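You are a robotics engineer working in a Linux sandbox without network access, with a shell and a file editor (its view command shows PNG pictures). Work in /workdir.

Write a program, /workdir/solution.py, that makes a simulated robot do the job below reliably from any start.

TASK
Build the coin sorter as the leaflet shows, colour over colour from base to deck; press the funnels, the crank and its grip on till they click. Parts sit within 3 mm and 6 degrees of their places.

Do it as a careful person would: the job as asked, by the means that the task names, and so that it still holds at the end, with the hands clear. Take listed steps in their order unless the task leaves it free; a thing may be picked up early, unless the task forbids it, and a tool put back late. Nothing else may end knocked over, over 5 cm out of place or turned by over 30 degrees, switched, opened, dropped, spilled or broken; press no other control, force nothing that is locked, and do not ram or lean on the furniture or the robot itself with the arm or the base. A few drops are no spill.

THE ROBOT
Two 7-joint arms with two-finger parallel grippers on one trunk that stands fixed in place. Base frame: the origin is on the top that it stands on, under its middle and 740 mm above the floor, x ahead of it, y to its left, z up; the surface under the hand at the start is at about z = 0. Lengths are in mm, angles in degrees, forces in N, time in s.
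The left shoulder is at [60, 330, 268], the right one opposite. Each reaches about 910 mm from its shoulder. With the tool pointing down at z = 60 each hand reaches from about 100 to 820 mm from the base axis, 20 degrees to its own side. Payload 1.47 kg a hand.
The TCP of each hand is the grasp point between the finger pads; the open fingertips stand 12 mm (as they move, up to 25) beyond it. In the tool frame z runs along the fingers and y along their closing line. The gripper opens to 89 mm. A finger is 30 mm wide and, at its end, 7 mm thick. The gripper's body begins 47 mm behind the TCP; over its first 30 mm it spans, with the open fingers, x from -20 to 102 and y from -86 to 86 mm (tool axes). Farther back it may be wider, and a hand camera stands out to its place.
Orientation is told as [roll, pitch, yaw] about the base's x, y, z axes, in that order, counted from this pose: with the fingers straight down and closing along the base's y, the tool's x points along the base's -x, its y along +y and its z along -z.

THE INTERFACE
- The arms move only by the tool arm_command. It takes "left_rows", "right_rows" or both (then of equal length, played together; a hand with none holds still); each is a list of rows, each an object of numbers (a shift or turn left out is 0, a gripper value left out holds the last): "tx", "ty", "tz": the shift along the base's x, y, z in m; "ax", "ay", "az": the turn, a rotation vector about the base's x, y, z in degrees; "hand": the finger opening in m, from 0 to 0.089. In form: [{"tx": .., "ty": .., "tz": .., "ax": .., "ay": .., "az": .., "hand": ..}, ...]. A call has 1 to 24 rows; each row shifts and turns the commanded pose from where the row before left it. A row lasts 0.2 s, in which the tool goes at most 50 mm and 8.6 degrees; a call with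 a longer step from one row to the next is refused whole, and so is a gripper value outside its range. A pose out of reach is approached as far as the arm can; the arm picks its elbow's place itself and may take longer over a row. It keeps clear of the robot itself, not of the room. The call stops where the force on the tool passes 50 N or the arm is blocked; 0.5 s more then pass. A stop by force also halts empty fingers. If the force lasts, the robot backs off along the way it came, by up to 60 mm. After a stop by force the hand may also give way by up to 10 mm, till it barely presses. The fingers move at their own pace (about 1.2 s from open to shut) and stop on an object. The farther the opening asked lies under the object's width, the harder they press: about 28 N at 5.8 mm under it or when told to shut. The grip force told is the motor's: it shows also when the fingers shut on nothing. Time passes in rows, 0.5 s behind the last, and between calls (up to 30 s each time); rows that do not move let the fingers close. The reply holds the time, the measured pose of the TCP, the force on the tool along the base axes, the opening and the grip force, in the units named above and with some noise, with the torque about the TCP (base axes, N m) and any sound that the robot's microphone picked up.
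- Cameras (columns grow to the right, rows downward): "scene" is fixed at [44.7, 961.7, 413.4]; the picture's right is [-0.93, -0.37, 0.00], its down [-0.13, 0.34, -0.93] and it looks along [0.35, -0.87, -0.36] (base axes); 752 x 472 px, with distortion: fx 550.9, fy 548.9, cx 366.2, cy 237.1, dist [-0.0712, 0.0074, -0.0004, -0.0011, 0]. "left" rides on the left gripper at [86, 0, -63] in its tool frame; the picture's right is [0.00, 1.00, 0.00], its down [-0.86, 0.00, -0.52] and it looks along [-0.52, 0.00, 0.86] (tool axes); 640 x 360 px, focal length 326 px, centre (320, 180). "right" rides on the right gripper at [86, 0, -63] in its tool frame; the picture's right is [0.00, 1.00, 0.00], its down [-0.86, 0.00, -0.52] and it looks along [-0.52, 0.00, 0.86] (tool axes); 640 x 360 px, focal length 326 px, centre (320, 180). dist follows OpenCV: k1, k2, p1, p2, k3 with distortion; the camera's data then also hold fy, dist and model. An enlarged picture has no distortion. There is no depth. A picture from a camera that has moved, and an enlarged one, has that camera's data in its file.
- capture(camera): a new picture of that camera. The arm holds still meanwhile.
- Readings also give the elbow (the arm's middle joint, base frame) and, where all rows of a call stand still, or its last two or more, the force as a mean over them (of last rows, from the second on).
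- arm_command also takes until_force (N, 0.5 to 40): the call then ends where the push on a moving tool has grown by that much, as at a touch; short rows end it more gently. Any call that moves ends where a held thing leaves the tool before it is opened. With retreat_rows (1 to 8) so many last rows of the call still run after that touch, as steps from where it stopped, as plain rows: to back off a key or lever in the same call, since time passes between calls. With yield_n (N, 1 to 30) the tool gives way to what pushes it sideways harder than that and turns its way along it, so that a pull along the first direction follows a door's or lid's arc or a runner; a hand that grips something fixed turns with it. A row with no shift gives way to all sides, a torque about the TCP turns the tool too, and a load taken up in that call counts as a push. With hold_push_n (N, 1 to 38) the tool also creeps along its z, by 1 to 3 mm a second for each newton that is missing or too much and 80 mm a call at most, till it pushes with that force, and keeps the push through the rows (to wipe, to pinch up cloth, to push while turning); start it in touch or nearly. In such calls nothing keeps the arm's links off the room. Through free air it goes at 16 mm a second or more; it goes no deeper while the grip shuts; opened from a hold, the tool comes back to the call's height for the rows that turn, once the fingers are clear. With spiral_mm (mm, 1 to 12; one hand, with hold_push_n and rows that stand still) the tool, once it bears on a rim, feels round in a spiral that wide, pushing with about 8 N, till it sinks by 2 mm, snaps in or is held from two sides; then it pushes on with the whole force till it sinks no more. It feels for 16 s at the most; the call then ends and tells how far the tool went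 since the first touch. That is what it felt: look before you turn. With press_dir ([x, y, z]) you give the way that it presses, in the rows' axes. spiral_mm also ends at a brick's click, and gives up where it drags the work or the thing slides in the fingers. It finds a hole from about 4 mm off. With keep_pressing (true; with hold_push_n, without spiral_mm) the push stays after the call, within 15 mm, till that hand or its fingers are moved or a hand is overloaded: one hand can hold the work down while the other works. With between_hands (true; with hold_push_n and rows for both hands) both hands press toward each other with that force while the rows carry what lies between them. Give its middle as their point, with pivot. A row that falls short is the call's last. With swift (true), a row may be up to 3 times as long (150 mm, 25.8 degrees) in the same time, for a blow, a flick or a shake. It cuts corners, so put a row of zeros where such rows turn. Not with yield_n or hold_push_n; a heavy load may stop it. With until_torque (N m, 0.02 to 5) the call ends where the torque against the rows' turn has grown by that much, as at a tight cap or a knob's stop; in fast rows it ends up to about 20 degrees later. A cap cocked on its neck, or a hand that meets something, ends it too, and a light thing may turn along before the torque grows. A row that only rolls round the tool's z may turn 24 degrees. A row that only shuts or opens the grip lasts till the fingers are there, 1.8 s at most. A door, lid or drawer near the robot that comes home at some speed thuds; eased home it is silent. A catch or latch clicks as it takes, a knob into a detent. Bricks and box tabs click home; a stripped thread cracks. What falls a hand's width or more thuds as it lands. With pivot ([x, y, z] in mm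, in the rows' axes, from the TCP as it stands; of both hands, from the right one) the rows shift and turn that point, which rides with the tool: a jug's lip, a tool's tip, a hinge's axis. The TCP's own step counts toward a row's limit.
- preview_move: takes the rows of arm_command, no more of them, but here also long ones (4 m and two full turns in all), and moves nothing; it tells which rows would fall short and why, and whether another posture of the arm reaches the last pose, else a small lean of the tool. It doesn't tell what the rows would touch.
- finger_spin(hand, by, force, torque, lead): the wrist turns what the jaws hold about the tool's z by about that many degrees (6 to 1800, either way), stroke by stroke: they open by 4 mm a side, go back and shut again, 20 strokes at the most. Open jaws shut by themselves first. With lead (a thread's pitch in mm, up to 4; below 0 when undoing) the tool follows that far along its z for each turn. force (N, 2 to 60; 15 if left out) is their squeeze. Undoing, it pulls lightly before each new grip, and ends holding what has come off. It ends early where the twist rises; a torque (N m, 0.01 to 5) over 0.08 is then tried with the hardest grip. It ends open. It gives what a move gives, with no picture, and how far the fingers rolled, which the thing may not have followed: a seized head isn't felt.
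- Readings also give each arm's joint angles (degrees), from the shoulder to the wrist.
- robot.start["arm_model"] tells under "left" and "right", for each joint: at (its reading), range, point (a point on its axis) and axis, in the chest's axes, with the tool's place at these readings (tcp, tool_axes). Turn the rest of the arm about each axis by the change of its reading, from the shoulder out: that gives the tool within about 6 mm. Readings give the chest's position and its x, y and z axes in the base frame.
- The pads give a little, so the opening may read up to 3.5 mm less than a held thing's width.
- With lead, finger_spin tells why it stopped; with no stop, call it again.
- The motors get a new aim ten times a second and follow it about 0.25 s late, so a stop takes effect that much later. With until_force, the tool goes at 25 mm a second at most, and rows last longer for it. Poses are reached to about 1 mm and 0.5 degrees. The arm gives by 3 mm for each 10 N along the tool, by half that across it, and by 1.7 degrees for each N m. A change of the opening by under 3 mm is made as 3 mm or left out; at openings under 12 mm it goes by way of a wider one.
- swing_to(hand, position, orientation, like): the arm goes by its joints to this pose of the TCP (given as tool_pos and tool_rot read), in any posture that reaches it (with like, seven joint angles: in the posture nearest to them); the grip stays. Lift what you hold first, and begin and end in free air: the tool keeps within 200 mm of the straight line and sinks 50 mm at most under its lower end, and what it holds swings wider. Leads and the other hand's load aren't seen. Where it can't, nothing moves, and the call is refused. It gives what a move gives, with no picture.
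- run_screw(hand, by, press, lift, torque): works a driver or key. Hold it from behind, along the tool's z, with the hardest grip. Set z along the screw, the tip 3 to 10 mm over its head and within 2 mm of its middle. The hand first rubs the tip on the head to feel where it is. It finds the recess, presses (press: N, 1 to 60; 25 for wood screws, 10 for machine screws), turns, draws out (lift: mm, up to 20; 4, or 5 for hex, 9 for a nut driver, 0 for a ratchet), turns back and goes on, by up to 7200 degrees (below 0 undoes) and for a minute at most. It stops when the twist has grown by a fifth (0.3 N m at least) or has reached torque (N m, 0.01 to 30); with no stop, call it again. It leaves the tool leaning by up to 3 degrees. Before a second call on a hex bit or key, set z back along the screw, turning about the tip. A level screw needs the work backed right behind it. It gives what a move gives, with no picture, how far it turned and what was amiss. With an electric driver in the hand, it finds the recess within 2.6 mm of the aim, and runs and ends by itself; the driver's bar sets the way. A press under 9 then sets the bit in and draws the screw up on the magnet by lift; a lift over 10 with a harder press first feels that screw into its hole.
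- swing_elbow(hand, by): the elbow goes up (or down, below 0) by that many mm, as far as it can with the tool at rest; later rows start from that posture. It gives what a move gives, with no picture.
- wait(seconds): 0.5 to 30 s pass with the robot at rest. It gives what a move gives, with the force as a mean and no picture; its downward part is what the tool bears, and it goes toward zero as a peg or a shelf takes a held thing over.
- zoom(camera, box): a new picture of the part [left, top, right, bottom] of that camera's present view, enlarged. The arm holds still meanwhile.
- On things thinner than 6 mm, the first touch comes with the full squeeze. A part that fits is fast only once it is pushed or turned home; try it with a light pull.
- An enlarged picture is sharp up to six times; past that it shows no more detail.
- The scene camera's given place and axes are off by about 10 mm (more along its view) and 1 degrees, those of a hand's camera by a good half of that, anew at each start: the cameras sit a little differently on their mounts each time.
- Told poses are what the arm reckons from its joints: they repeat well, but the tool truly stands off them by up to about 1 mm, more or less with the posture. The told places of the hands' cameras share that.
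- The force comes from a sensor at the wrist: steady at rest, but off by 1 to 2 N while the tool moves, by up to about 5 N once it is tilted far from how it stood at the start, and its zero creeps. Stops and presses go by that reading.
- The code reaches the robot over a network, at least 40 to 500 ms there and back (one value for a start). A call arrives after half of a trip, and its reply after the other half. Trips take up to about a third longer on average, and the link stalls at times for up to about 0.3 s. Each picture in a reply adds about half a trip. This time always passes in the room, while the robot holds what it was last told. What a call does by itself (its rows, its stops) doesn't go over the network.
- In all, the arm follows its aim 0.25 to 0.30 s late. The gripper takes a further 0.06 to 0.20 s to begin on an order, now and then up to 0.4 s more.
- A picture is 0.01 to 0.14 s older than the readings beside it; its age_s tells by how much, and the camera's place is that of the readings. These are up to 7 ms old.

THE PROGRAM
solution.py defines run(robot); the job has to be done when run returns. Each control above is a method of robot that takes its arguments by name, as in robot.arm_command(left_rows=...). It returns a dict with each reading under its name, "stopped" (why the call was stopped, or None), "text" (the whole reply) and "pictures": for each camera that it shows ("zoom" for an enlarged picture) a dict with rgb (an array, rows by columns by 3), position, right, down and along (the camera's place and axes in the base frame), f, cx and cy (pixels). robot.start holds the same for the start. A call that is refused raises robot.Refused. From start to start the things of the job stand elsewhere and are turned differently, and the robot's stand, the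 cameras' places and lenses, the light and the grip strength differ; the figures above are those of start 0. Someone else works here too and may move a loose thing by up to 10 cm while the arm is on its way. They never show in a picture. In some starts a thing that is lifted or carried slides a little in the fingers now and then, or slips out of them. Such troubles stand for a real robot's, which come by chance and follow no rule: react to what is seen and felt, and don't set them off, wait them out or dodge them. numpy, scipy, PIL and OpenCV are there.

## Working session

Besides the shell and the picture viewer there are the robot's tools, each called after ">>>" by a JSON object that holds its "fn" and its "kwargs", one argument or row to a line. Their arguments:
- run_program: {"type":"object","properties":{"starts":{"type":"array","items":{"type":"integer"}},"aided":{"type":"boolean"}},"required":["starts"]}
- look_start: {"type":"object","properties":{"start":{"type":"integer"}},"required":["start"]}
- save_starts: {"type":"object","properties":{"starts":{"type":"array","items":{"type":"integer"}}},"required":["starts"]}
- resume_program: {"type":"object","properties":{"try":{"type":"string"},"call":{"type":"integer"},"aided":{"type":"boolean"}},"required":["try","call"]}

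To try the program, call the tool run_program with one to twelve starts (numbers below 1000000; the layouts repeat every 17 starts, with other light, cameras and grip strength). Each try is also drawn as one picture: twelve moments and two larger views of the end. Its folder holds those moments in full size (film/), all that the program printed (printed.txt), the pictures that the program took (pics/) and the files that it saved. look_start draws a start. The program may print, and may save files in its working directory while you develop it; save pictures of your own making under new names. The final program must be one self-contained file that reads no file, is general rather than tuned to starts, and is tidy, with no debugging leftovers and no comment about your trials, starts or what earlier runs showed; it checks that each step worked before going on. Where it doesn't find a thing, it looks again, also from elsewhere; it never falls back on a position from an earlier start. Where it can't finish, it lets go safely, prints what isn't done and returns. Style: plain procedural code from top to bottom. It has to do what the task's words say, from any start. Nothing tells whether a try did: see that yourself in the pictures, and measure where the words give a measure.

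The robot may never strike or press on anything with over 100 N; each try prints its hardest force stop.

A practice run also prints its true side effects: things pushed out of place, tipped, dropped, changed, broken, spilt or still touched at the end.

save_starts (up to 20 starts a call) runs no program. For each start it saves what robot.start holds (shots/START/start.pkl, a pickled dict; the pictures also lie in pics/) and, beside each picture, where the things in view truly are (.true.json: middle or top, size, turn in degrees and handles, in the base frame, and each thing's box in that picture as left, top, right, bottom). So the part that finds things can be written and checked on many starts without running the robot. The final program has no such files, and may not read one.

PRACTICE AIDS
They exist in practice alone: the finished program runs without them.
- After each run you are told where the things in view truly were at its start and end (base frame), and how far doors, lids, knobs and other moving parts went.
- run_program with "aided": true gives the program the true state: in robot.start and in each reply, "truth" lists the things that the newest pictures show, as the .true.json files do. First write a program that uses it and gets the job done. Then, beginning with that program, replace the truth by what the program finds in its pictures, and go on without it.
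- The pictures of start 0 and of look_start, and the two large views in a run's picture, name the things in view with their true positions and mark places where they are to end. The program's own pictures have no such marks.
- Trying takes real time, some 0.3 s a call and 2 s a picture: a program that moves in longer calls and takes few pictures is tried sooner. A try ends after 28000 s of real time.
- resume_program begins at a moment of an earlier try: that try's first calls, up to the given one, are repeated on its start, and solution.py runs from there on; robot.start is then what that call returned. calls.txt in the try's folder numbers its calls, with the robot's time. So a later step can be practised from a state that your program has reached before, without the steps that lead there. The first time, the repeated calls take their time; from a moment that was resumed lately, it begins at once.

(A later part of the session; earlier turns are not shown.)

>>> {"fn": "run_program", "kwargs": {
  "starts": [102,105,107,109,110,111,113,114,115,116,117,118]
}}

```text
start 102: the program ran to its end; ended at 1075 s after 710 calls; force stops 0; side effects: none; picture: runs/018_start102/film.png
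truly, at the start (base frame, mm): sorter base middle [345.0, 90.0, 11.0], turned -90.0 degrees; dime sorting tube middle [360.0, -58.0, 40.0], turned 50.0 degrees; cent sorting tube middle [464.0, -150.0, 32.0], turned 115.0 degrees; nickel sorting tube middle [335.0, -284.0, 40.0], turned -90.0 degrees; quarter sorting tube middle [364.0, -124.0, 40.0], turned 73.0 degrees; sorter pillar middle [407.0, -86.0, 64.0], turned -90.0 degrees; sorter pillar middle [407.0, -152.0, 64.0], turned -90.0 degrees; sorter pillar middle [407.0, -218.0, 64.0], turned -90.0 degrees; sorter pillar middle [407.0, -284.0, 64.0], turned -90.0 degrees; sorting deck middle [430.0, 435.0, 37.0], turned -90.0 degrees; hopper ring middle [268.0, 293.0, 26.0], turned -90.0 degrees; star wheel middle [222.0, 480.0, 36.0], turned -18.0 degrees; dime funnel middle [257.0, -138.0, 21.0], turned -147.0 degrees; nickel funnel middle [251.0, -64.0, 21.0], turned -166.0 degrees; sorter crank middle [411.0, 302.0, 19.0], turned -6.0 degrees; crank grip middle [492.0, 41.0, 11.0], turned 12.0 degrees
truly, at the end (base frame, mm): sorter base middle [345.0, 90.0, 11.0], turned -90.0 degrees; dime sorting tube middle [315.0, 120.0, 41.0], turned 65.0 degrees; cent sorting tube middle [315.0, 60.0, 41.0], turned 10.0 degrees; nickel sorting tube middle [375.0, 61.0, 41.0], turned -45.0 degrees; quarter sorting tube middle [375.0, 120.0, 41.0], turned 118.0 degrees; sorter pillar middle [272.0, 163.0, 64.0], turned -61.0 degrees; sorter pillar middle [272.0, 17.0, 64.0], turned -44.0 degrees; sorter pillar middle [418.0, 17.0, 64.0], turned -54.0 degrees; sorter pillar middle [418.0, 163.0, 64.0], turned -43.0 degrees; sorting deck middle [346.0, 90.0, 124.0], turned -90.0 degrees; hopper ring middle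 [346.0, 90.0, 131.0], turned -29.0 degrees; star wheel middle [346.0, 89.0, 141.0], turned -180.0 degrees; dime funnel middle [315.0, 120.0, 78.0], turned -103.0 degrees; cent funnel middle [315.0, 60.0, 78.0], turned 30.0 degrees; nickel funnel middle [375.0, 61.0, 78.0], turned -98.0 degrees; quarter funnel middle [375.0, 120.0, 78.0], turned 117.0 degrees
Setback: the left arm was stopped on its way.
Setback: the left hand was stopped on its way.
Setback: the grip cannot be reached.
Setback: the grip cannot be reached.
Setback: the grip cannot be reached.
Setback: the grip cannot be reached.
Setback: the grip cannot be reached.
Setback: the grip cannot be reached.
Setback: the grip cannot be reached.
Setback: the grip cannot be reached.
Stopped: the grip could not be put in.
Not done: the grip is not in place.

start 105: the program ran to its end; ended at 1209 s after 752 calls; force stops 0; side effects: none; picture: runs/018_start105/film.png
truly, at the start (base frame, mm): sorter base middle [222.0, 86.0, 11.0], turned -11.0 degrees; dime sorting tube middle [301.0, -253.0, 40.0], turned 25.0 degrees; cent sorting tube middle [297.0, -74.0, 40.0], turned -179.0 degrees; nickel sorting tube middle [413.0, -263.0, 32.0], turned -170.0 degrees; quarter sorting tube middle [285.0, -152.0, 40.0], turned -90.0 degrees; sorter pillar middle [357.0, -86.0, 64.0], turned -90.0 degrees; sorter pillar middle [357.0, -152.0, 64.0], turned -90.0 degrees; sorter pillar middle [357.0, -218.0, 64.0], turned -90.0 degrees; sorter pillar middle [357.0, -284.0, 64.0], turned -90.0 degrees; sorting deck middle [380.0, 435.0, 37.0], turned -90.0 degrees; hopper ring middle [218.0, 293.0, 26.0], turned -90.0 degrees; star wheel middle [210.0, 460.0, 36.0], turned -90.0 degrees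; dime funnel middle [213.0, -152.0, 21.0], turned -90.0 degrees; cent funnel middle [236.0, -276.0, 21.0], turned -78.0 degrees; nickel funnel middle [184.0, -86.0, 21.0], turned 18.0 degrees; quarter funnel middle [15.0, -196.0, 13.0], turned 107.0 degrees
truly, at the end (base frame, mm): sorter base middle [222.0, 87.0, 11.0], turned -11.0 degrees; dime sorting tube middle [187.0, 63.0, 41.0], turned 94.0 degrees; cent sorting tube middle [246.0, 52.0, 41.0], turned -163.0 degrees; nickel sorting tube middle [257.0, 111.0, 41.0], turned -116.0 degrees; quarter sorting tube middle [198.0, 121.0, 41.0], turned -20.0 degrees; sorter pillar middle [137.0, 28.0, 64.0], turned -55.0 degrees; sorter pillar middle [308.0, 145.0, 64.0], turned -40.0 degrees; sorter pillar middle [164.0, 171.0, 64.0], turned -26.0 degrees; sorter pillar middle [281.0, 1.0, 64.0], turned -47.0 degrees; sorting deck middle [223.0, 86.0, 124.0], turned -11.0 degrees; hopper ring middle [223.0, 86.0, 131.0], turned -42.0 degrees; star wheel middle [223.0, 86.0, 141.0], turned 168.0 degrees; dime funnel middle [187.0, 63.0, 78.0], turned -42.0 degrees; cent funnel middle [246.0, 52.0, 78.0], turned 54.0 degrees; nickel funnel middle [257.0, 111.0, 78.0], turned 64.0 degrees; quarter funnel middle [198.0, 121.0, 78.0], turned 52.0 degrees
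Setback: the right arm has no clear way.
Setback: the right arm has no clear way.
The coin sorter is built.

start 107: the program ran to its end; ended at 1883 s after 1095 calls; force stops 0; side effects: none; picture: runs/018_start107/film.png
truly, at the start (base frame, mm): sorter base middle [381.0, 35.0, 11.0], turned 106.0 degrees; dime sorting tube middle [495.0, -104.0, 13.0], turned 93.0 degrees; cent sorting tube middle [460.0, -214.0, 32.0], turned 146.0 degrees; nickel sorting tube middle [350.0, -265.0, 40.0], turned 110.0 degrees; quarter sorting tube middle [337.0, -204.0, 40.0], turned -91.0 degrees; sorter pillar middle [410.0, -139.0, 64.0], turned -91.0 degrees; sorter pillar middle [409.0, -205.0, 64.0], turned -91.0 degrees; sorter pillar middle [407.0, -271.0, 64.0], turned -91.0 degrees; sorter pillar middle [406.0, -337.0, 64.0], turned -91.0 degrees; sorting deck middle [424.0, 384.0, 37.0], turned -91.0 degrees; hopper ring middle [261.0, 243.0, 26.0], turned -91.0 degrees; star wheel middle [218.0, 438.0, 36.0], turned -30.0 degrees; dime funnel middle [345.0, -133.0, 21.0], turned 72.0 degrees; nickel funnel middle [236.0, -138.0, 21.0], turned 92.0 degrees; quarter funnel middle [251.0, -228.0, 21.0], turned -56.0 degrees; sorter crank middle [412.0, 248.0, 19.0], turned -95.0 degrees
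truly, at the end (base frame, mm): sorter base middle [381.0, 35.0, 11.0], turned 106.0 degrees; cent sorting tube middle [401.0, 72.0, 41.0], turned -178.0 degrees; nickel sorting tube middle [344.0, 56.0, 41.0], turned 151.0 degrees; sorter pillar middle [472.0, -15.0, 64.0], turned -83.0 degrees; sorter pillar middle [431.0, 125.0, 64.0], turned -55.0 degrees; sorter pillar middle [331.0, -55.0, 64.0], turned -55.0 degrees; sorter pillar middle [291.0, 85.0, 64.0], turned -35.0 degrees; sorting deck middle [382.0, 35.0, 124.0], turned 106.0 degrees; hopper ring middle [382.0, 35.0, 131.0], turned 77.0 degrees; star wheel middle [382.0, 35.0, 141.0], turned -74.0 degrees; cent funnel middle [401.0, 72.0, 78.0], turned 171.0 degrees; nickel funnel middle [344.0, 56.0, 78.0], turned 169.0 degrees; sorter crank middle [376.0, 56.0, 168.0], turned 106.0 degrees; crank grip middle [711.0, 229.0, 11.0], turned -2.0 degrees; tube parts board middle [336.0, -237.0, 10.0], turned -91.0 degrees; hopper parts board middle [353.0, 324.0, 10.0], turned -91.0 degrees
Setback: the green tube cannot be reached.
Setback: the green tube cannot be reached.
Setback: the green tube cannot be reached.
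Setback: the green tube cannot be reached.
Setback: the green tube cannot be set aside.
Setback: the grip does not lie as it did.
Setback: the grip cannot be reached.
Setback: the grip cannot be reached.
Setback: the grip cannot be reached.
Setback: the grip cannot be reached.
Setback: the grip cannot be reached.
Setback: the grip cannot be reached.
Setback: the grip cannot be reached.
Stopped: the grip could not be put in.
Not done: the grip is not in place.

start 109: the program ran to its end; ended at 1765 s after 979 calls; force stops 0; side effects: none; picture: runs/018_start109/film.png
truly, at the start (base frame, mm): sorter base middle [423.0, 30.0, 11.0], turned 4.0 degrees; dime sorting tube middle [483.0, -303.0, 13.0], turned 86.0 degrees; cent sorting tube middle [503.0, -203.0, 13.0], turned 87.0 degrees; nickel sorting tube middle [335.0, -334.0, 40.0], turned -90.0 degrees; quarter sorting tube middle [334.0, -170.0, 40.0], turned -67.0 degrees; sorter pillar middle [407.0, -136.0, 64.0], turned -90.0 degrees; sorter pillar middle [407.0, -202.0, 64.0], turned -90.0 degrees; sorter pillar middle [407.0, -268.0, 64.0], turned -90.0 degrees; sorter pillar middle [407.0, -334.0, 64.0], turned -90.0 degrees; sorting deck middle [430.0, 385.0, 37.0], turned -90.0 degrees; hopper ring middle [268.0, 243.0, 26.0], turned -90.0 degrees; star wheel middle [260.0, 410.0, 36.0], turned -90.0 degrees; dime funnel middle [319.0, -263.0, 21.0], turned -4.0 degrees; cent funnel middle [282.0, -337.0, 21.0], turned 4.0 degrees; nickel funnel middle [275.0, -110.0, 21.0], turned -3.0 degrees; quarter funnel middle [177.0, -327.0, 13.0], turned -112.0 degrees
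truly, at the end (base frame, mm): sorter base middle [423.0, 30.0, 11.0], turned 4.0 degrees; dime sorting tube middle [395.0, -2.0, 41.0], turned 154.0 degrees; cent sorting tube middle [455.0, 2.0, 41.0], turned -176.0 degrees; quarter sorting tube middle [391.0, 58.0, 41.0], turned -28.0 degrees; sorter pillar middle [501.0, -38.0, 64.0], turned -75.0 degrees; sorter pillar middle [356.0, -48.0, 64.0], turned -113.0 degrees; sorter pillar middle [345.0, 98.0, 64.0], turned -27.0 degrees; sorter pillar middle [491.0, 108.0, 64.0], turned -47.0 degrees; sorting deck middle [424.0, 30.0, 124.0], turned 4.0 degrees; hopper ring middle [425.0, 30.0, 131.0], turned 39.0 degrees; star wheel middle [424.0, 30.0, 141.0], turned 93.0 degrees; dime funnel middle [395.0, -2.0, 78.0], turned 31.0 degrees; cent funnel middle [455.0, 2.0, 78.0], turned 127.0 degrees; nickel funnel middle [451.0, 62.0, 78.0], turned -12.0 degrees; quarter funnel middle [391.0, 58.0, 78.0], turned 7.0 degrees; sorter crank middle [446.0, 31.0, 168.0], turned 3.0 degrees
Setback: the green tube cannot be reached.
Setback: the red tube cannot be reached.
The coin sorter is built.

start 110: the program ran to its end; ended at 2337 s after 1152 calls; force stops 0; side effects: none; picture: runs/018_start110/film.png
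truly, at the start (base frame, mm): sorter base middle [299.0, 146.0, 11.0], turned 99.0 degrees; dime sorting tube middle [343.0, -37.0, 40.0], turned 29.0 degrees; cent sorting tube middle [461.0, -12.0, 32.0], turned -147.0 degrees; nickel sorting tube middle [335.0, -234.0, 40.0], turned -90.0 degrees; quarter sorting tube middle [335.0, -102.0, 40.0], turned -90.0 degrees; sorter pillar middle [407.0, -36.0, 64.0], turned -90.0 degrees; sorter pillar middle [407.0, -102.0, 64.0], turned -90.0 degrees; sorter pillar middle [407.0, -168.0, 64.0], turned -90.0 degrees; sorter pillar middle [407.0, -234.0, 64.0], turned -90.0 degrees; sorting deck middle [430.0, 485.0, 37.0], turned -90.0 degrees; hopper ring middle [268.0, 343.0, 26.0], turned -90.0 degrees; star wheel middle [214.0, 531.0, 36.0], turned 115.0 degrees; dime funnel middle [263.0, -102.0, 21.0], turned -90.0 degrees; cent funnel middle [264.0, -181.0, 21.0], turned 151.0 degrees; nickel funnel middle [243.0, -3.0, 21.0], turned 3.0 degrees; quarter funnel middle [148.0, -153.0, 13.0], turned 137.0 degrees
truly, at the end (base frame, mm): sorter base middle [299.0, 146.0, 11.0], turned 99.0 degrees; cent sorting tube middle [325.0, 180.0, 41.0], turned -140.0 degrees; nickel sorting tube middle [265.0, 171.0, 41.0], turned -35.0 degrees; sorter pillar middle [383.0, 85.0, 64.0], turned -60.0 degrees; sorter pillar middle [361.0, 229.0, 64.0], turned -48.0 degrees; sorter pillar middle [217.0, 207.0, 64.0], turned -35.0 degrees; sorter pillar middle [238.0, 63.0, 64.0], turned -30.0 degrees; sorting deck middle [300.0, 145.0, 124.0], turned 99.0 degrees; hopper ring middle [301.0, 146.0, 131.0], turned -38.0 degrees; star wheel middle [300.0, 145.0, 141.0], turned 8.0 degrees; cent funnel middle [325.0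, 180.0, 78.0], turned -177.0 degrees; nickel funnel middle [265.0, 171.0, 78.0], turned 43.0 degrees; sorter crank middle [297.0, 167.0, 168.0], turned 98.0 degrees; crank grip middle [140.0, -63.0, 11.0], turned -90.0 degrees; hopper parts board middle [360.0, 425.0, 10.0], turned -90.0 degrees; tube parts board middle [335.0, -135.0, 10.0], turned -90.0 degrees
Setback: the grip does not lie as it did.
Setback: the grip does not lie as it did.
Setback: the grip does not lie as it did.
Setback: the grip does not lie as it did.
Setback: the grip does not lie as it did.
Setback: the grip does not lie as it did.
Setback: the grip does not lie as it did.
Setback: the grip does not lie as it did.
Stopped: the grip could not be put in.
Not done: the grip is not in place.

start 111: the program ran to its end; ended at 1012 s after 566 calls; force stops 0; side effects: none; picture: runs/018_start111/film.png
truly, at the start (base frame, mm): sorter base middle [282.0, 140.0, 11.0], turned -9.0 degrees; dime sorting tube middle [485.0, -198.0, 12.0], turned -89.0 degrees; cent sorting tube middle [462.0, -73.0, 32.0], turned 119.0 degrees; nickel sorting tube middle [302.0, -222.0, 40.0], turned 177.0 degrees; quarter sorting tube middle [347.0, -120.0, 40.0], turned 72.0 degrees; sorter pillar middle [407.0, -36.0, 64.0], turned -90.0 degrees; sorter pillar middle [407.0, -102.0, 64.0], turned -90.0 degrees; sorter pillar middle [407.0, -168.0, 64.0], turned -90.0 degrees; sorter pillar middle [407.0, -234.0, 64.0], turned -90.0 degrees; sorting deck middle [430.0, 485.0, 37.0], turned -90.0 degrees; hopper ring middle [268.0, 343.0, 26.0], turned -90.0 degrees; star wheel middle [236.0, 538.0, 36.0], turned -156.0 degrees; dime funnel middle [330.0, -34.0, 21.0], turned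 37.0 degrees; quarter funnel middle [263.0, -168.0, 21.0], turned -90.0 degrees; sorter crank middle [393.0, 293.0, 19.0], turned -155.0 degrees; crank grip middle [523.0, 177.0, 11.0], turned 161.0 degrees
truly, at the end (base frame, mm): sorter base middle [282.0, 140.0, 11.0], turned -9.0 degrees; dime sorting tube middle [481.0, 28.0, 12.0], turned 63.0 degrees; cent sorting tube middle [307.0, 106.0, 41.0], turned 155.0 degrees; nickel sorting tube middle [317.0, 165.0, 41.0], turned -129.0 degrees; quarter sorting tube middle [258.0, 175.0, 41.0], turned -70.0 degrees; sorter pillar middle [407.0, -36.0, 64.0], turned -90.0 degrees; sorter pillar middle [407.0, -102.0, 64.0], turned -90.0 degrees; sorter pillar middle [407.0, -168.0, 64.0], turned -90.0 degrees; sorter pillar middle [407.0, -234.0, 64.0], turned -90.0 degrees; sorting deck middle [430.0, 485.0, 37.0], turned -90.0 degrees; hopper ring middle [268.0, 343.0, 26.0], turned -90.0 degrees; star wheel middle [236.0, 538.0, 36.0], turned -156.0 degrees; dime funnel middle [330.0, -34.0, 21.0], turned 37.0 degrees; cent funnel middle [142.0, -187.0, 13.0], turned -30.0 degrees; nickel funnel middle [205.0, -89.0, 13.0], turned 42.0 degrees; quarter funnel middle [263.0, -168.0, 21.0], turned -90.0 degrees
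Setback: the green tube cannot be reached.
Setback: the right arm was stopped on its way.
Setback: the green tube cannot be made out in the fingers.
Setback: the green tube cannot be made out in the fingers.
Setback: the green tube cannot be made out in the fingers.
Setback: the green tube cannot be made out in the fingers.
Setback: the green tube cannot be made out in the fingers.
Setback: the green tube cannot be made out in the fingers.
Setback: the green tube cannot be made out in the fingers.
Stopped: the green tube could not be put in.
Not done: the green tube is not in place; the green funnel is not in place; the red funnel is not in place; the blue funnel is not in place; the orange funnel is not in place; the pillar is not in place; the pillar is not in place; the pillar is not in place; the pillar is not in place; the deck is not in place; the hopper ring is not in place; the star wheel is not in place; the crank is not in place; the grip is not in place.

start 113: the program ran to its end; ended at 2374 s after 1151 calls; force stops 0; side effects: none; picture: runs/018_start113/film.png
truly, at the start (base frame, mm): sorter base middle [372.0, 144.0, 11.0], turned -82.0 degrees; dime sorting tube middle [314.0, -126.0, 40.0], turned 90.0 degrees; cent sorting tube middle [464.0, -215.0, 32.0], turned 75.0 degrees; nickel sorting tube middle [335.0, -234.0, 40.0], turned -90.0 degrees; quarter sorting tube middle [485.0, -58.0, 15.0], turned -92.0 degrees; sorter pillar middle [407.0, -36.0, 64.0], turned -90.0 degrees; sorter pillar middle [407.0, -102.0, 64.0], turned -90.0 degrees; sorter pillar middle [407.0, -168.0, 64.0], turned -90.0 degrees; sorter pillar middle [407.0, -234.0, 64.0], turned -90.0 degrees; sorting deck middle [430.0, 485.0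, 37.0], turned -90.0 degrees; hopper ring middle [227.0, 371.0, 26.0], turned 91.0 degrees; star wheel middle [260.0, 510.0, 36.0], turned -90.0 degrees; dime funnel middle [263.0, -102.0, 21.0], turned -90.0 degrees; cent funnel middle [155.0, -215.0, 13.0], turned 72.0 degrees; nickel funnel middle [310.0, -10.0, 21.0], turned -104.0 degrees; quarter funnel middle [244.0, -168.0, 21.0], turned -120.0 degrees
truly, at the end (base frame, mm): sorter base middle [372.0, 144.0, 11.0], turned -82.0 degrees; dime sorting tube middle [338.0, 170.0, 41.0], turned 118.0 degrees; cent sorting tube middle [346.0, 111.0, 41.0], turned 116.0 degrees; nickel sorting tube middle [405.0, 119.0, 41.0], turned -48.0 degrees; quarter sorting tube middle [397.0, 178.0, 41.0], turned 93.0 degrees; sorter pillar middle [290.0, 207.0, 64.0], turned -34.0 degrees; sorter pillar middle [454.0, 82.0, 64.0], turned -49.0 degrees; sorter pillar middle [310.0, 62.0, 64.0], turned -23.0 degrees; sorter pillar middle [434.0, 227.0, 64.0], turned 58.0 degrees; sorting deck middle [372.0, 145.0, 124.0], turned -82.0 degrees; hopper ring middle [373.0, 145.0, 131.0], turned -177.0 degrees; star wheel middle [372.0, 145.0, 141.0], turned -172.0 degrees; dime funnel middle [338.0, 170.0, 78.0], turned -54.0 degrees; cent funnel middle [346.0, 111.0, 78.0], turned -23.0 degrees; nickel funnel middle [405.0, 119.0, 78.0], turned -76.0 degrees; quarter funnel middle [397.0, 178.0, 78.0], turned 41.0 degrees
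Setback: the orange tube cannot be reached.
Setback: the grip does not lie as it did.
Setback: the grip is not to be found.
Setback: the grip is not to be found.
The coin sorter is built.

start 114: the program ran to its end; ended at 1068 s after 679 calls; force stops 0; side effects: none; picture: runs/018_start114/film.png
truly, at the start (base frame, mm): sorter base middle [356.0, 126.0, 11.0], turned -93.0 degrees; dime sorting tube middle [315.0, -138.0, 40.0], turned 153.0 degrees; cent sorting tube middle [462.0, -191.0, 32.0], turned 36.0 degrees; nickel sorting tube middle [492.0, -269.0, 32.0], turned 19.0 degrees; quarter sorting tube middle [330.0, -55.0, 40.0], turned -173.0 degrees; sorter pillar middle [407.0, -36.0, 64.0], turned -90.0 degrees; sorter pillar middle [407.0, -102.0, 64.0], turned -90.0 degrees; sorter pillar middle [407.0, -168.0, 64.0], turned -90.0 degrees; sorter pillar middle [407.0, -234.0, 64.0], turned -90.0 degrees; sorting deck middle [419.0, 489.0, 37.0], turned -86.0 degrees; hopper ring middle [242.0, 313.0, 26.0], turned -89.0 degrees; star wheel middle [203.0, 452.0, 36.0], turned -84.0 degrees; dime funnel middle [263.0, -102.0, 21.0], turned -90.0 degrees; cent funnel middle [129.0, -145.0, 13.0], turned -165.0 degrees; nickel funnel middle [240.0, -40.0, 21.0], turned 172.0 degrees; quarter funnel middle [274.0, -203.0, 21.0], turned -80.0 degrees
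truly, at the end (base frame, mm): sorter base middle [356.0, 126.0, 11.0], turned -93.0 degrees; quarter sorting tube middle [388.0, 154.0, 41.0], turned -176.0 degrees; sorter pillar middle [288.0, 203.0, 64.0], turned -70.0 degrees; sorter pillar middle [280.0, 57.0, 64.0], turned -58.0 degrees; sorter pillar middle [425.0, 49.0, 64.0], turned -59.0 degrees; sorter pillar middle [433.0, 195.0, 64.0], turned -47.0 degrees; sorting deck middle [357.0, 125.0, 124.0], turned -93.0 degrees; hopper ring middle [357.0, 125.0, 131.0], turned -56.0 degrees; star wheel middle [357.0, 125.0, 141.0], turned 178.0 degrees; dime funnel middle [328.0, 158.0, 78.0], turned -48.0 degrees; cent funnel middle [325.0, 98.0, 78.0], turned -117.0 degrees; nickel funnel middle [384.0, 94.0, 78.0], turned -140.0 degrees; quarter funnel middle [388.0, 154.0, 78.0], turned -106.0 degrees; sorter crank middle [356.0, 103.0, 168.0], turned -92.0 degrees; crank grip middle [355.0, 81.0, 184.0], turned 70.0 degrees; hopper parts board middle [354.0, 424.0, 10.0], turned -86.0 degrees
The coin sorter is built.

start 115: the program ran to its end; ended at 1893 s after 945 calls; force stops 0; side effects: none; picture: runs/018_start115/film.png
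truly, at the start (base frame, mm): sorter base middle [290.0, 94.0, 11.0], turned -99.0 degrees; dime sorting tube middle [438.0, -233.0, 13.0], turned -92.0 degrees; cent sorting tube middle [222.0, -137.0, 40.0], turned 156.0 degrees; nickel sorting tube middle [310.0, -280.0, 40.0], turned -70.0 degrees; quarter sorting tube middle [414.0, -104.0, 32.0], turned 164.0 degrees; sorter pillar middle [357.0, -86.0, 64.0], turned -90.0 degrees; sorter pillar middle [357.0, -152.0, 64.0], turned -90.0 degrees; sorter pillar middle [357.0, -218.0, 64.0], turned -90.0 degrees; sorter pillar middle [357.0, -284.0, 64.0], turned -90.0 degrees; sorting deck middle [380.0, 435.0, 37.0], turned -90.0 degrees; hopper ring middle [218.0, 293.0, 26.0], turned -90.0 degrees; star wheel middle [190.0, 464.0, 36.0], turned 66.0 degrees; dime funnel middle [276.0, -196.0, 21.0], turned 111.0 degrees; nickel funnel middle [160.0, -86.0, 17.0], turned 110.0 degrees; quarter funnel middle [229.0, -280.0, 21.0], turned -19.0 degrees; sorter crank middle [372.0, 297.0, 19.0], turned 85.0 degrees
truly, at the end (base frame, mm): sorter base middle [291.0, 94.0, 11.0], turned -99.0 degrees; dime sorting tube middle [266.0, 128.0, 41.0], turned -33.0 degrees; quarter sorting tube middle [325.0, 118.0, 41.0], turned -165.0 degrees; sorter pillar middle [374.0, 154.0, 64.0], turned -53.0 degrees; sorter pillar middle [207.0, 33.0, 64.0], turned -49.0 degrees; sorter pillar middle [230.0, 177.0, 64.0], turned -33.0 degrees; sorting deck middle [291.0, 93.0, 124.0], turned -99.0 degrees; hopper ring middle [291.0, 93.0, 131.0], turned -29.0 degrees; star wheel middle [291.0, 93.0, 141.0], turned 81.0 degrees; quarter funnel middle [325.0, 118.0, 78.0], turned -92.0 degrees; sorter crank middle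 [288.0, 71.0, 168.0], turned -99.0 degrees; tube parts board middle [285.0, -185.0, 10.0], turned -90.0 degrees; coin sorter leaflet middle [619.0, 103.0, 133.0], turned -91.0 degrees
Setback: the fingers met something on their way to the red funnel.
Setback: the grip does not sit right.
Setback: the grip is not to be found.
Setback: no camera can be brought to look there.
Setback: the grip cannot be reached.
Setback: the grip cannot be reached.
Setback: the grip cannot be reached.
Setback: the grip cannot be reached.
Setback: the grip cannot be reached.
Setback: the grip cannot be reached.
Stopped: the grip could not be put in.
Not done: the grip is not in place.

start 116: the program ran to its end; ended at 1234 s after 800 calls; force stops 0; side effects: none; picture: runs/018_start116/film.png
truly, at the start (base frame, mm): sorter base middle [429.0, 128.0, 11.0], turned -79.0 degrees; dime sorting tube middle [335.0, -168.0, 40.0], turned -90.0 degrees; cent sorting tube middle [368.0, -53.0, 40.0], turned -172.0 degrees; nickel sorting tube middle [349.0, -229.0, 40.0], turned -98.0 degrees; quarter sorting tube middle [497.0, -269.0, 16.0], turned 88.0 degrees; sorter pillar middle [407.0, -36.0, 64.0], turned -90.0 degrees; sorter pillar middle [407.0, -102.0, 64.0], turned -90.0 degrees; sorter pillar middle [407.0, -168.0, 64.0], turned -90.0 degrees; sorter pillar middle [407.0, -234.0, 64.0], turned -90.0 degrees; sorting deck middle [430.0, 485.0, 37.0], turned -90.0 degrees; hopper ring middle [268.0, 343.0, 26.0], turned -90.0 degrees; star wheel middle [227.0, 501.0, 36.0], turned -150.0 degrees; dime funnel middle [206.0, -112.0, 13.0], turned -106.0 degrees; cent funnel middle [268.0, -217.0, 21.0], turned -154.0 degrees; nickel funnel middle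 [270.0, -17.0, 21.0], turned 5.0 degrees; quarter funnel middle [154.0, -188.0, 13.0], turned -44.0 degrees
truly, at the end (base frame, mm): sorter base middle [429.0, 128.0, 11.0], turned -79.0 degrees; nickel sorting tube middle [464.0, 104.0, 41.0], turned -62.0 degrees; quarter sorting tube middle [453.0, 163.0, 41.0], turned -173.0 degrees; sorter pillar middle [371.0, 43.0, 64.0], turned -78.0 degrees; sorter pillar middle [514.0, 69.0, 64.0], turned -77.0 degrees; sorter pillar middle [344.0, 186.0, 64.0], turned -89.0 degrees; sorter pillar middle [488.0, 213.0, 64.0], turned -134.0 degrees; sorting deck middle [430.0, 128.0, 124.0], turned -79.0 degrees; hopper ring middle [430.0, 127.0, 131.0], turned 94.0 degrees; star wheel middle [430.0, 127.0, 141.0], turned -169.0 degrees; dime funnel middle [394.0, 152.0, 78.0], turned -57.0 degrees; cent funnel middle [405.0, 93.0, 78.0], turned -154.0 degrees; nickel funnel middle [464.0, 104.0, 78.0], turned 26.0 degrees; quarter funnel middle [453.0, 163.0, 78.0], turned -16.0 degrees; sorter crank middle [434.0, 106.0, 168.0], turned -80.0 degrees; crank grip middle [438.0, 84.0, 184.0], turned -126.0 degrees
Setback: the green tube does not sit right.
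Setback: the orange tube cannot be reached.
Setback: the grip does not lie as it did.
The coin sorter is built.

start 117: the program ran to its end; ended at 1034 s after 684 calls; force stops 0; side effects: none; picture: runs/018_start117/film.png
truly, at the start (base frame, mm): sorter base middle [351.0, 133.0, 11.0], turned -180.0 degrees; dime sorting tube middle [365.0, -209.0, 40.0], turned -23.0 degrees; cent sorting tube middle [460.0, -6.0, 32.0], turned 79.0 degrees; nickel sorting tube middle [206.0, -104.0, 32.0], turned -178.0 degrees; quarter sorting tube middle [464.0, -158.0, 32.0], turned 20.0 degrees; sorter pillar middle [407.0, -36.0, 64.0], turned -90.0 degrees; sorter pillar middle [407.0, -102.0, 64.0], turned -90.0 degrees; sorter pillar middle [407.0, -168.0, 64.0], turned -90.0 degrees; sorter pillar middle [407.0, -234.0, 64.0], turned -90.0 degrees; sorting deck middle [430.0, 485.0, 37.0], turned -90.0 degrees; hopper ring middle [268.0, 343.0, 26.0], turned -90.0 degrees; star wheel middle [218.0, 536.0, 36.0], turned -179.0 degrees; dime funnel middle [333.0, -19.0, 21.0], turned -149.0 degrees; cent funnel middle [145.0, -134.0, 13.0], turned 66.0 degrees; nickel funnel middle [462.0, -78.0, 17.0], turned 131.0 degrees; quarter funnel middle [217.0, -251.0, 19.0], turned -156.0 degrees
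truly, at the end (base frame, mm): sorter base middle [351.0, 133.0, 11.0], turned -180.0 degrees; dime sorting tube middle [381.0, 163.0, 41.0], turned 29.0 degrees; cent sorting tube middle [321.0, 163.0, 41.0], turned 87.0 degrees; quarter sorting tube middle [381.0, 104.0, 41.0], turned 50.0 degrees; sorter pillar middle [424.0, 206.0, 64.0], turned -75.0 degrees; sorter pillar middle [279.0, 60.0, 64.0], turned -88.0 degrees; sorter pillar middle [278.0, 206.0, 64.0], turned -70.0 degrees; sorter pillar middle [425.0, 61.0, 64.0], turned -60.0 degrees; sorting deck middle [352.0, 133.0, 124.0], turned -180.0 degrees; hopper ring middle [352.0, 133.0, 131.0], turned -19.0 degrees; star wheel middle [352.0, 133.0, 141.0], turned 91.0 degrees; dime funnel middle [381.0, 163.0, 78.0], turned -135.0 degrees; cent funnel middle [321.0, 163.0, 78.0], turned 87.0 degrees; nickel funnel middle [322.0, 103.0, 78.0], turned -166.0 degrees; quarter funnel middle [381.0, 104.0, 78.0], turned 112.0 degrees; sorter crank middle [330.0, 133.0, 168.0], turned -180.0 degrees
The coin sorter is built.

start 118: the program ran to its end; ended at 1246 s after 772 calls; force stops 0; side effects: none; picture: runs/018_start118/film.png
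truly, at the start (base frame, mm): sorter base middle [416.0, 115.0, 11.0], turned -94.0 degrees; dime sorting tube middle [361.0, -175.0, 40.0], turned -91.0 degrees; cent sorting tube middle [353.0, -53.0, 40.0], turned -74.0 degrees; nickel sorting tube middle [335.0, -234.0, 40.0], turned -90.0 degrees; quarter sorting tube middle [323.0, -116.0, 40.0], turned 106.0 degrees; sorter pillar middle [407.0, -36.0, 64.0], turned -90.0 degrees; sorter pillar middle [407.0, -102.0, 64.0], turned -90.0 degrees; sorter pillar middle [407.0, -168.0, 64.0], turned -90.0 degrees; sorter pillar middle [407.0, -234.0, 64.0], turned -90.0 degrees; sorting deck middle [425.0, 485.0, 37.0], turned -89.0 degrees; hopper ring middle [264.0, 342.0, 26.0], turned -89.0 degrees; star wheel middle [255.0, 509.0, 36.0], turned -89.0 degrees; dime funnel middle [263.0, -102.0, 21.0], turned -90.0 degrees; cent funnel middle [249.0, -195.0, 21.0], turned -110.0 degrees; nickel funnel middle [261.0, -7.0, 21.0], turned 157.0 degrees; quarter funnel middle [133.0, -140.0, 13.0], turned 132.0 degrees
truly, at the end (base frame, mm): sorter base middle [416.0, 115.0, 11.0], turned -94.0 degrees; dime sorting tube middle [388.0, 148.0, 41.0], turned 40.0 degrees; cent sorting tube middle [384.0, 88.0, 41.0], turned -108.0 degrees; nickel sorting tube middle [444.0, 83.0, 41.0], turned -52.0 degrees; quarter sorting tube middle [449.0, 143.0, 41.0], turned 146.0 degrees; sorter pillar middle [349.0, 194.0, 64.0], turned -71.0 degrees; sorter pillar middle [338.0, 48.0, 64.0], turned -64.0 degrees; sorter pillar middle [484.0, 37.0, 64.0], turned -65.0 degrees; sorter pillar middle [495.0, 183.0, 64.0], turned -179.0 degrees; sorting deck middle [417.0, 115.0, 124.0], turned -94.0 degrees; hopper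 ring middle [417.0, 116.0, 131.0], turned -7.0 degrees; star wheel middle [417.0, 116.0, 141.0], turned 176.0 degrees; dime funnel middle [388.0, 148.0, 78.0], turned -52.0 degrees; cent funnel middle [384.0, 88.0, 78.0], turned 114.0 degrees; nickel funnel middle [444.0, 83.0, 78.0], turned 173.0 degrees; quarter funnel middle [449.0, 143.0, 78.0], turned 178.0 degrees
The coin sorter is built.
```

```bash
cd /workdir; ls; ls dev dev/src; wc -l dev/src/*; ls runs | tail -15
```

```text
__pycache__
dev
pics
runs
shots
solution.py
start0
dev:
build.sh
cal0.pkl
carve.py
collect.py
crop.py
dv.py
ed.py
harness.py
kin.py
kin2.py
lib0.py
lib1.py
lib2.py
m1.py
m2.py
m3.py
meas.py
mont.py
mv.py
ortho.py
ovl.py
plot.py
rs.py
src
t1.py
t10.py
t11.py
t12.py
t13.py
t14.py
t15.py
t16.py
t17.py
t18.py
t19.py
t2.py
t3.py
t4.py
t5.py
t6.py
t7.py
t8.py
t9.py

dev/src:
a_shapes.py
b_arm.py
c_look.py
d_fit.py
e_find.py
f_survey.py
g_plan.py
h_handle.py
i_main.py
  301 dev/src/a_shapes.py
  358 dev/src/b_arm.py
   96 dev/src/c_look.py
  175 dev/src/d_fit.py
  234 dev/src/e_find.py
  156 dev/src/f_survey.py
  148 dev/src/g_plan.py
  281 dev/src/h_handle.py
  232 dev/src/i_main.py
 1981 total
017_start111
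017_start112
017_start113
018_start102
018_start105
018_start107
018_start109
018_start110
018_start111
018_start113
018_start114
018_start115
018_start116
018_start117
018_start118
```

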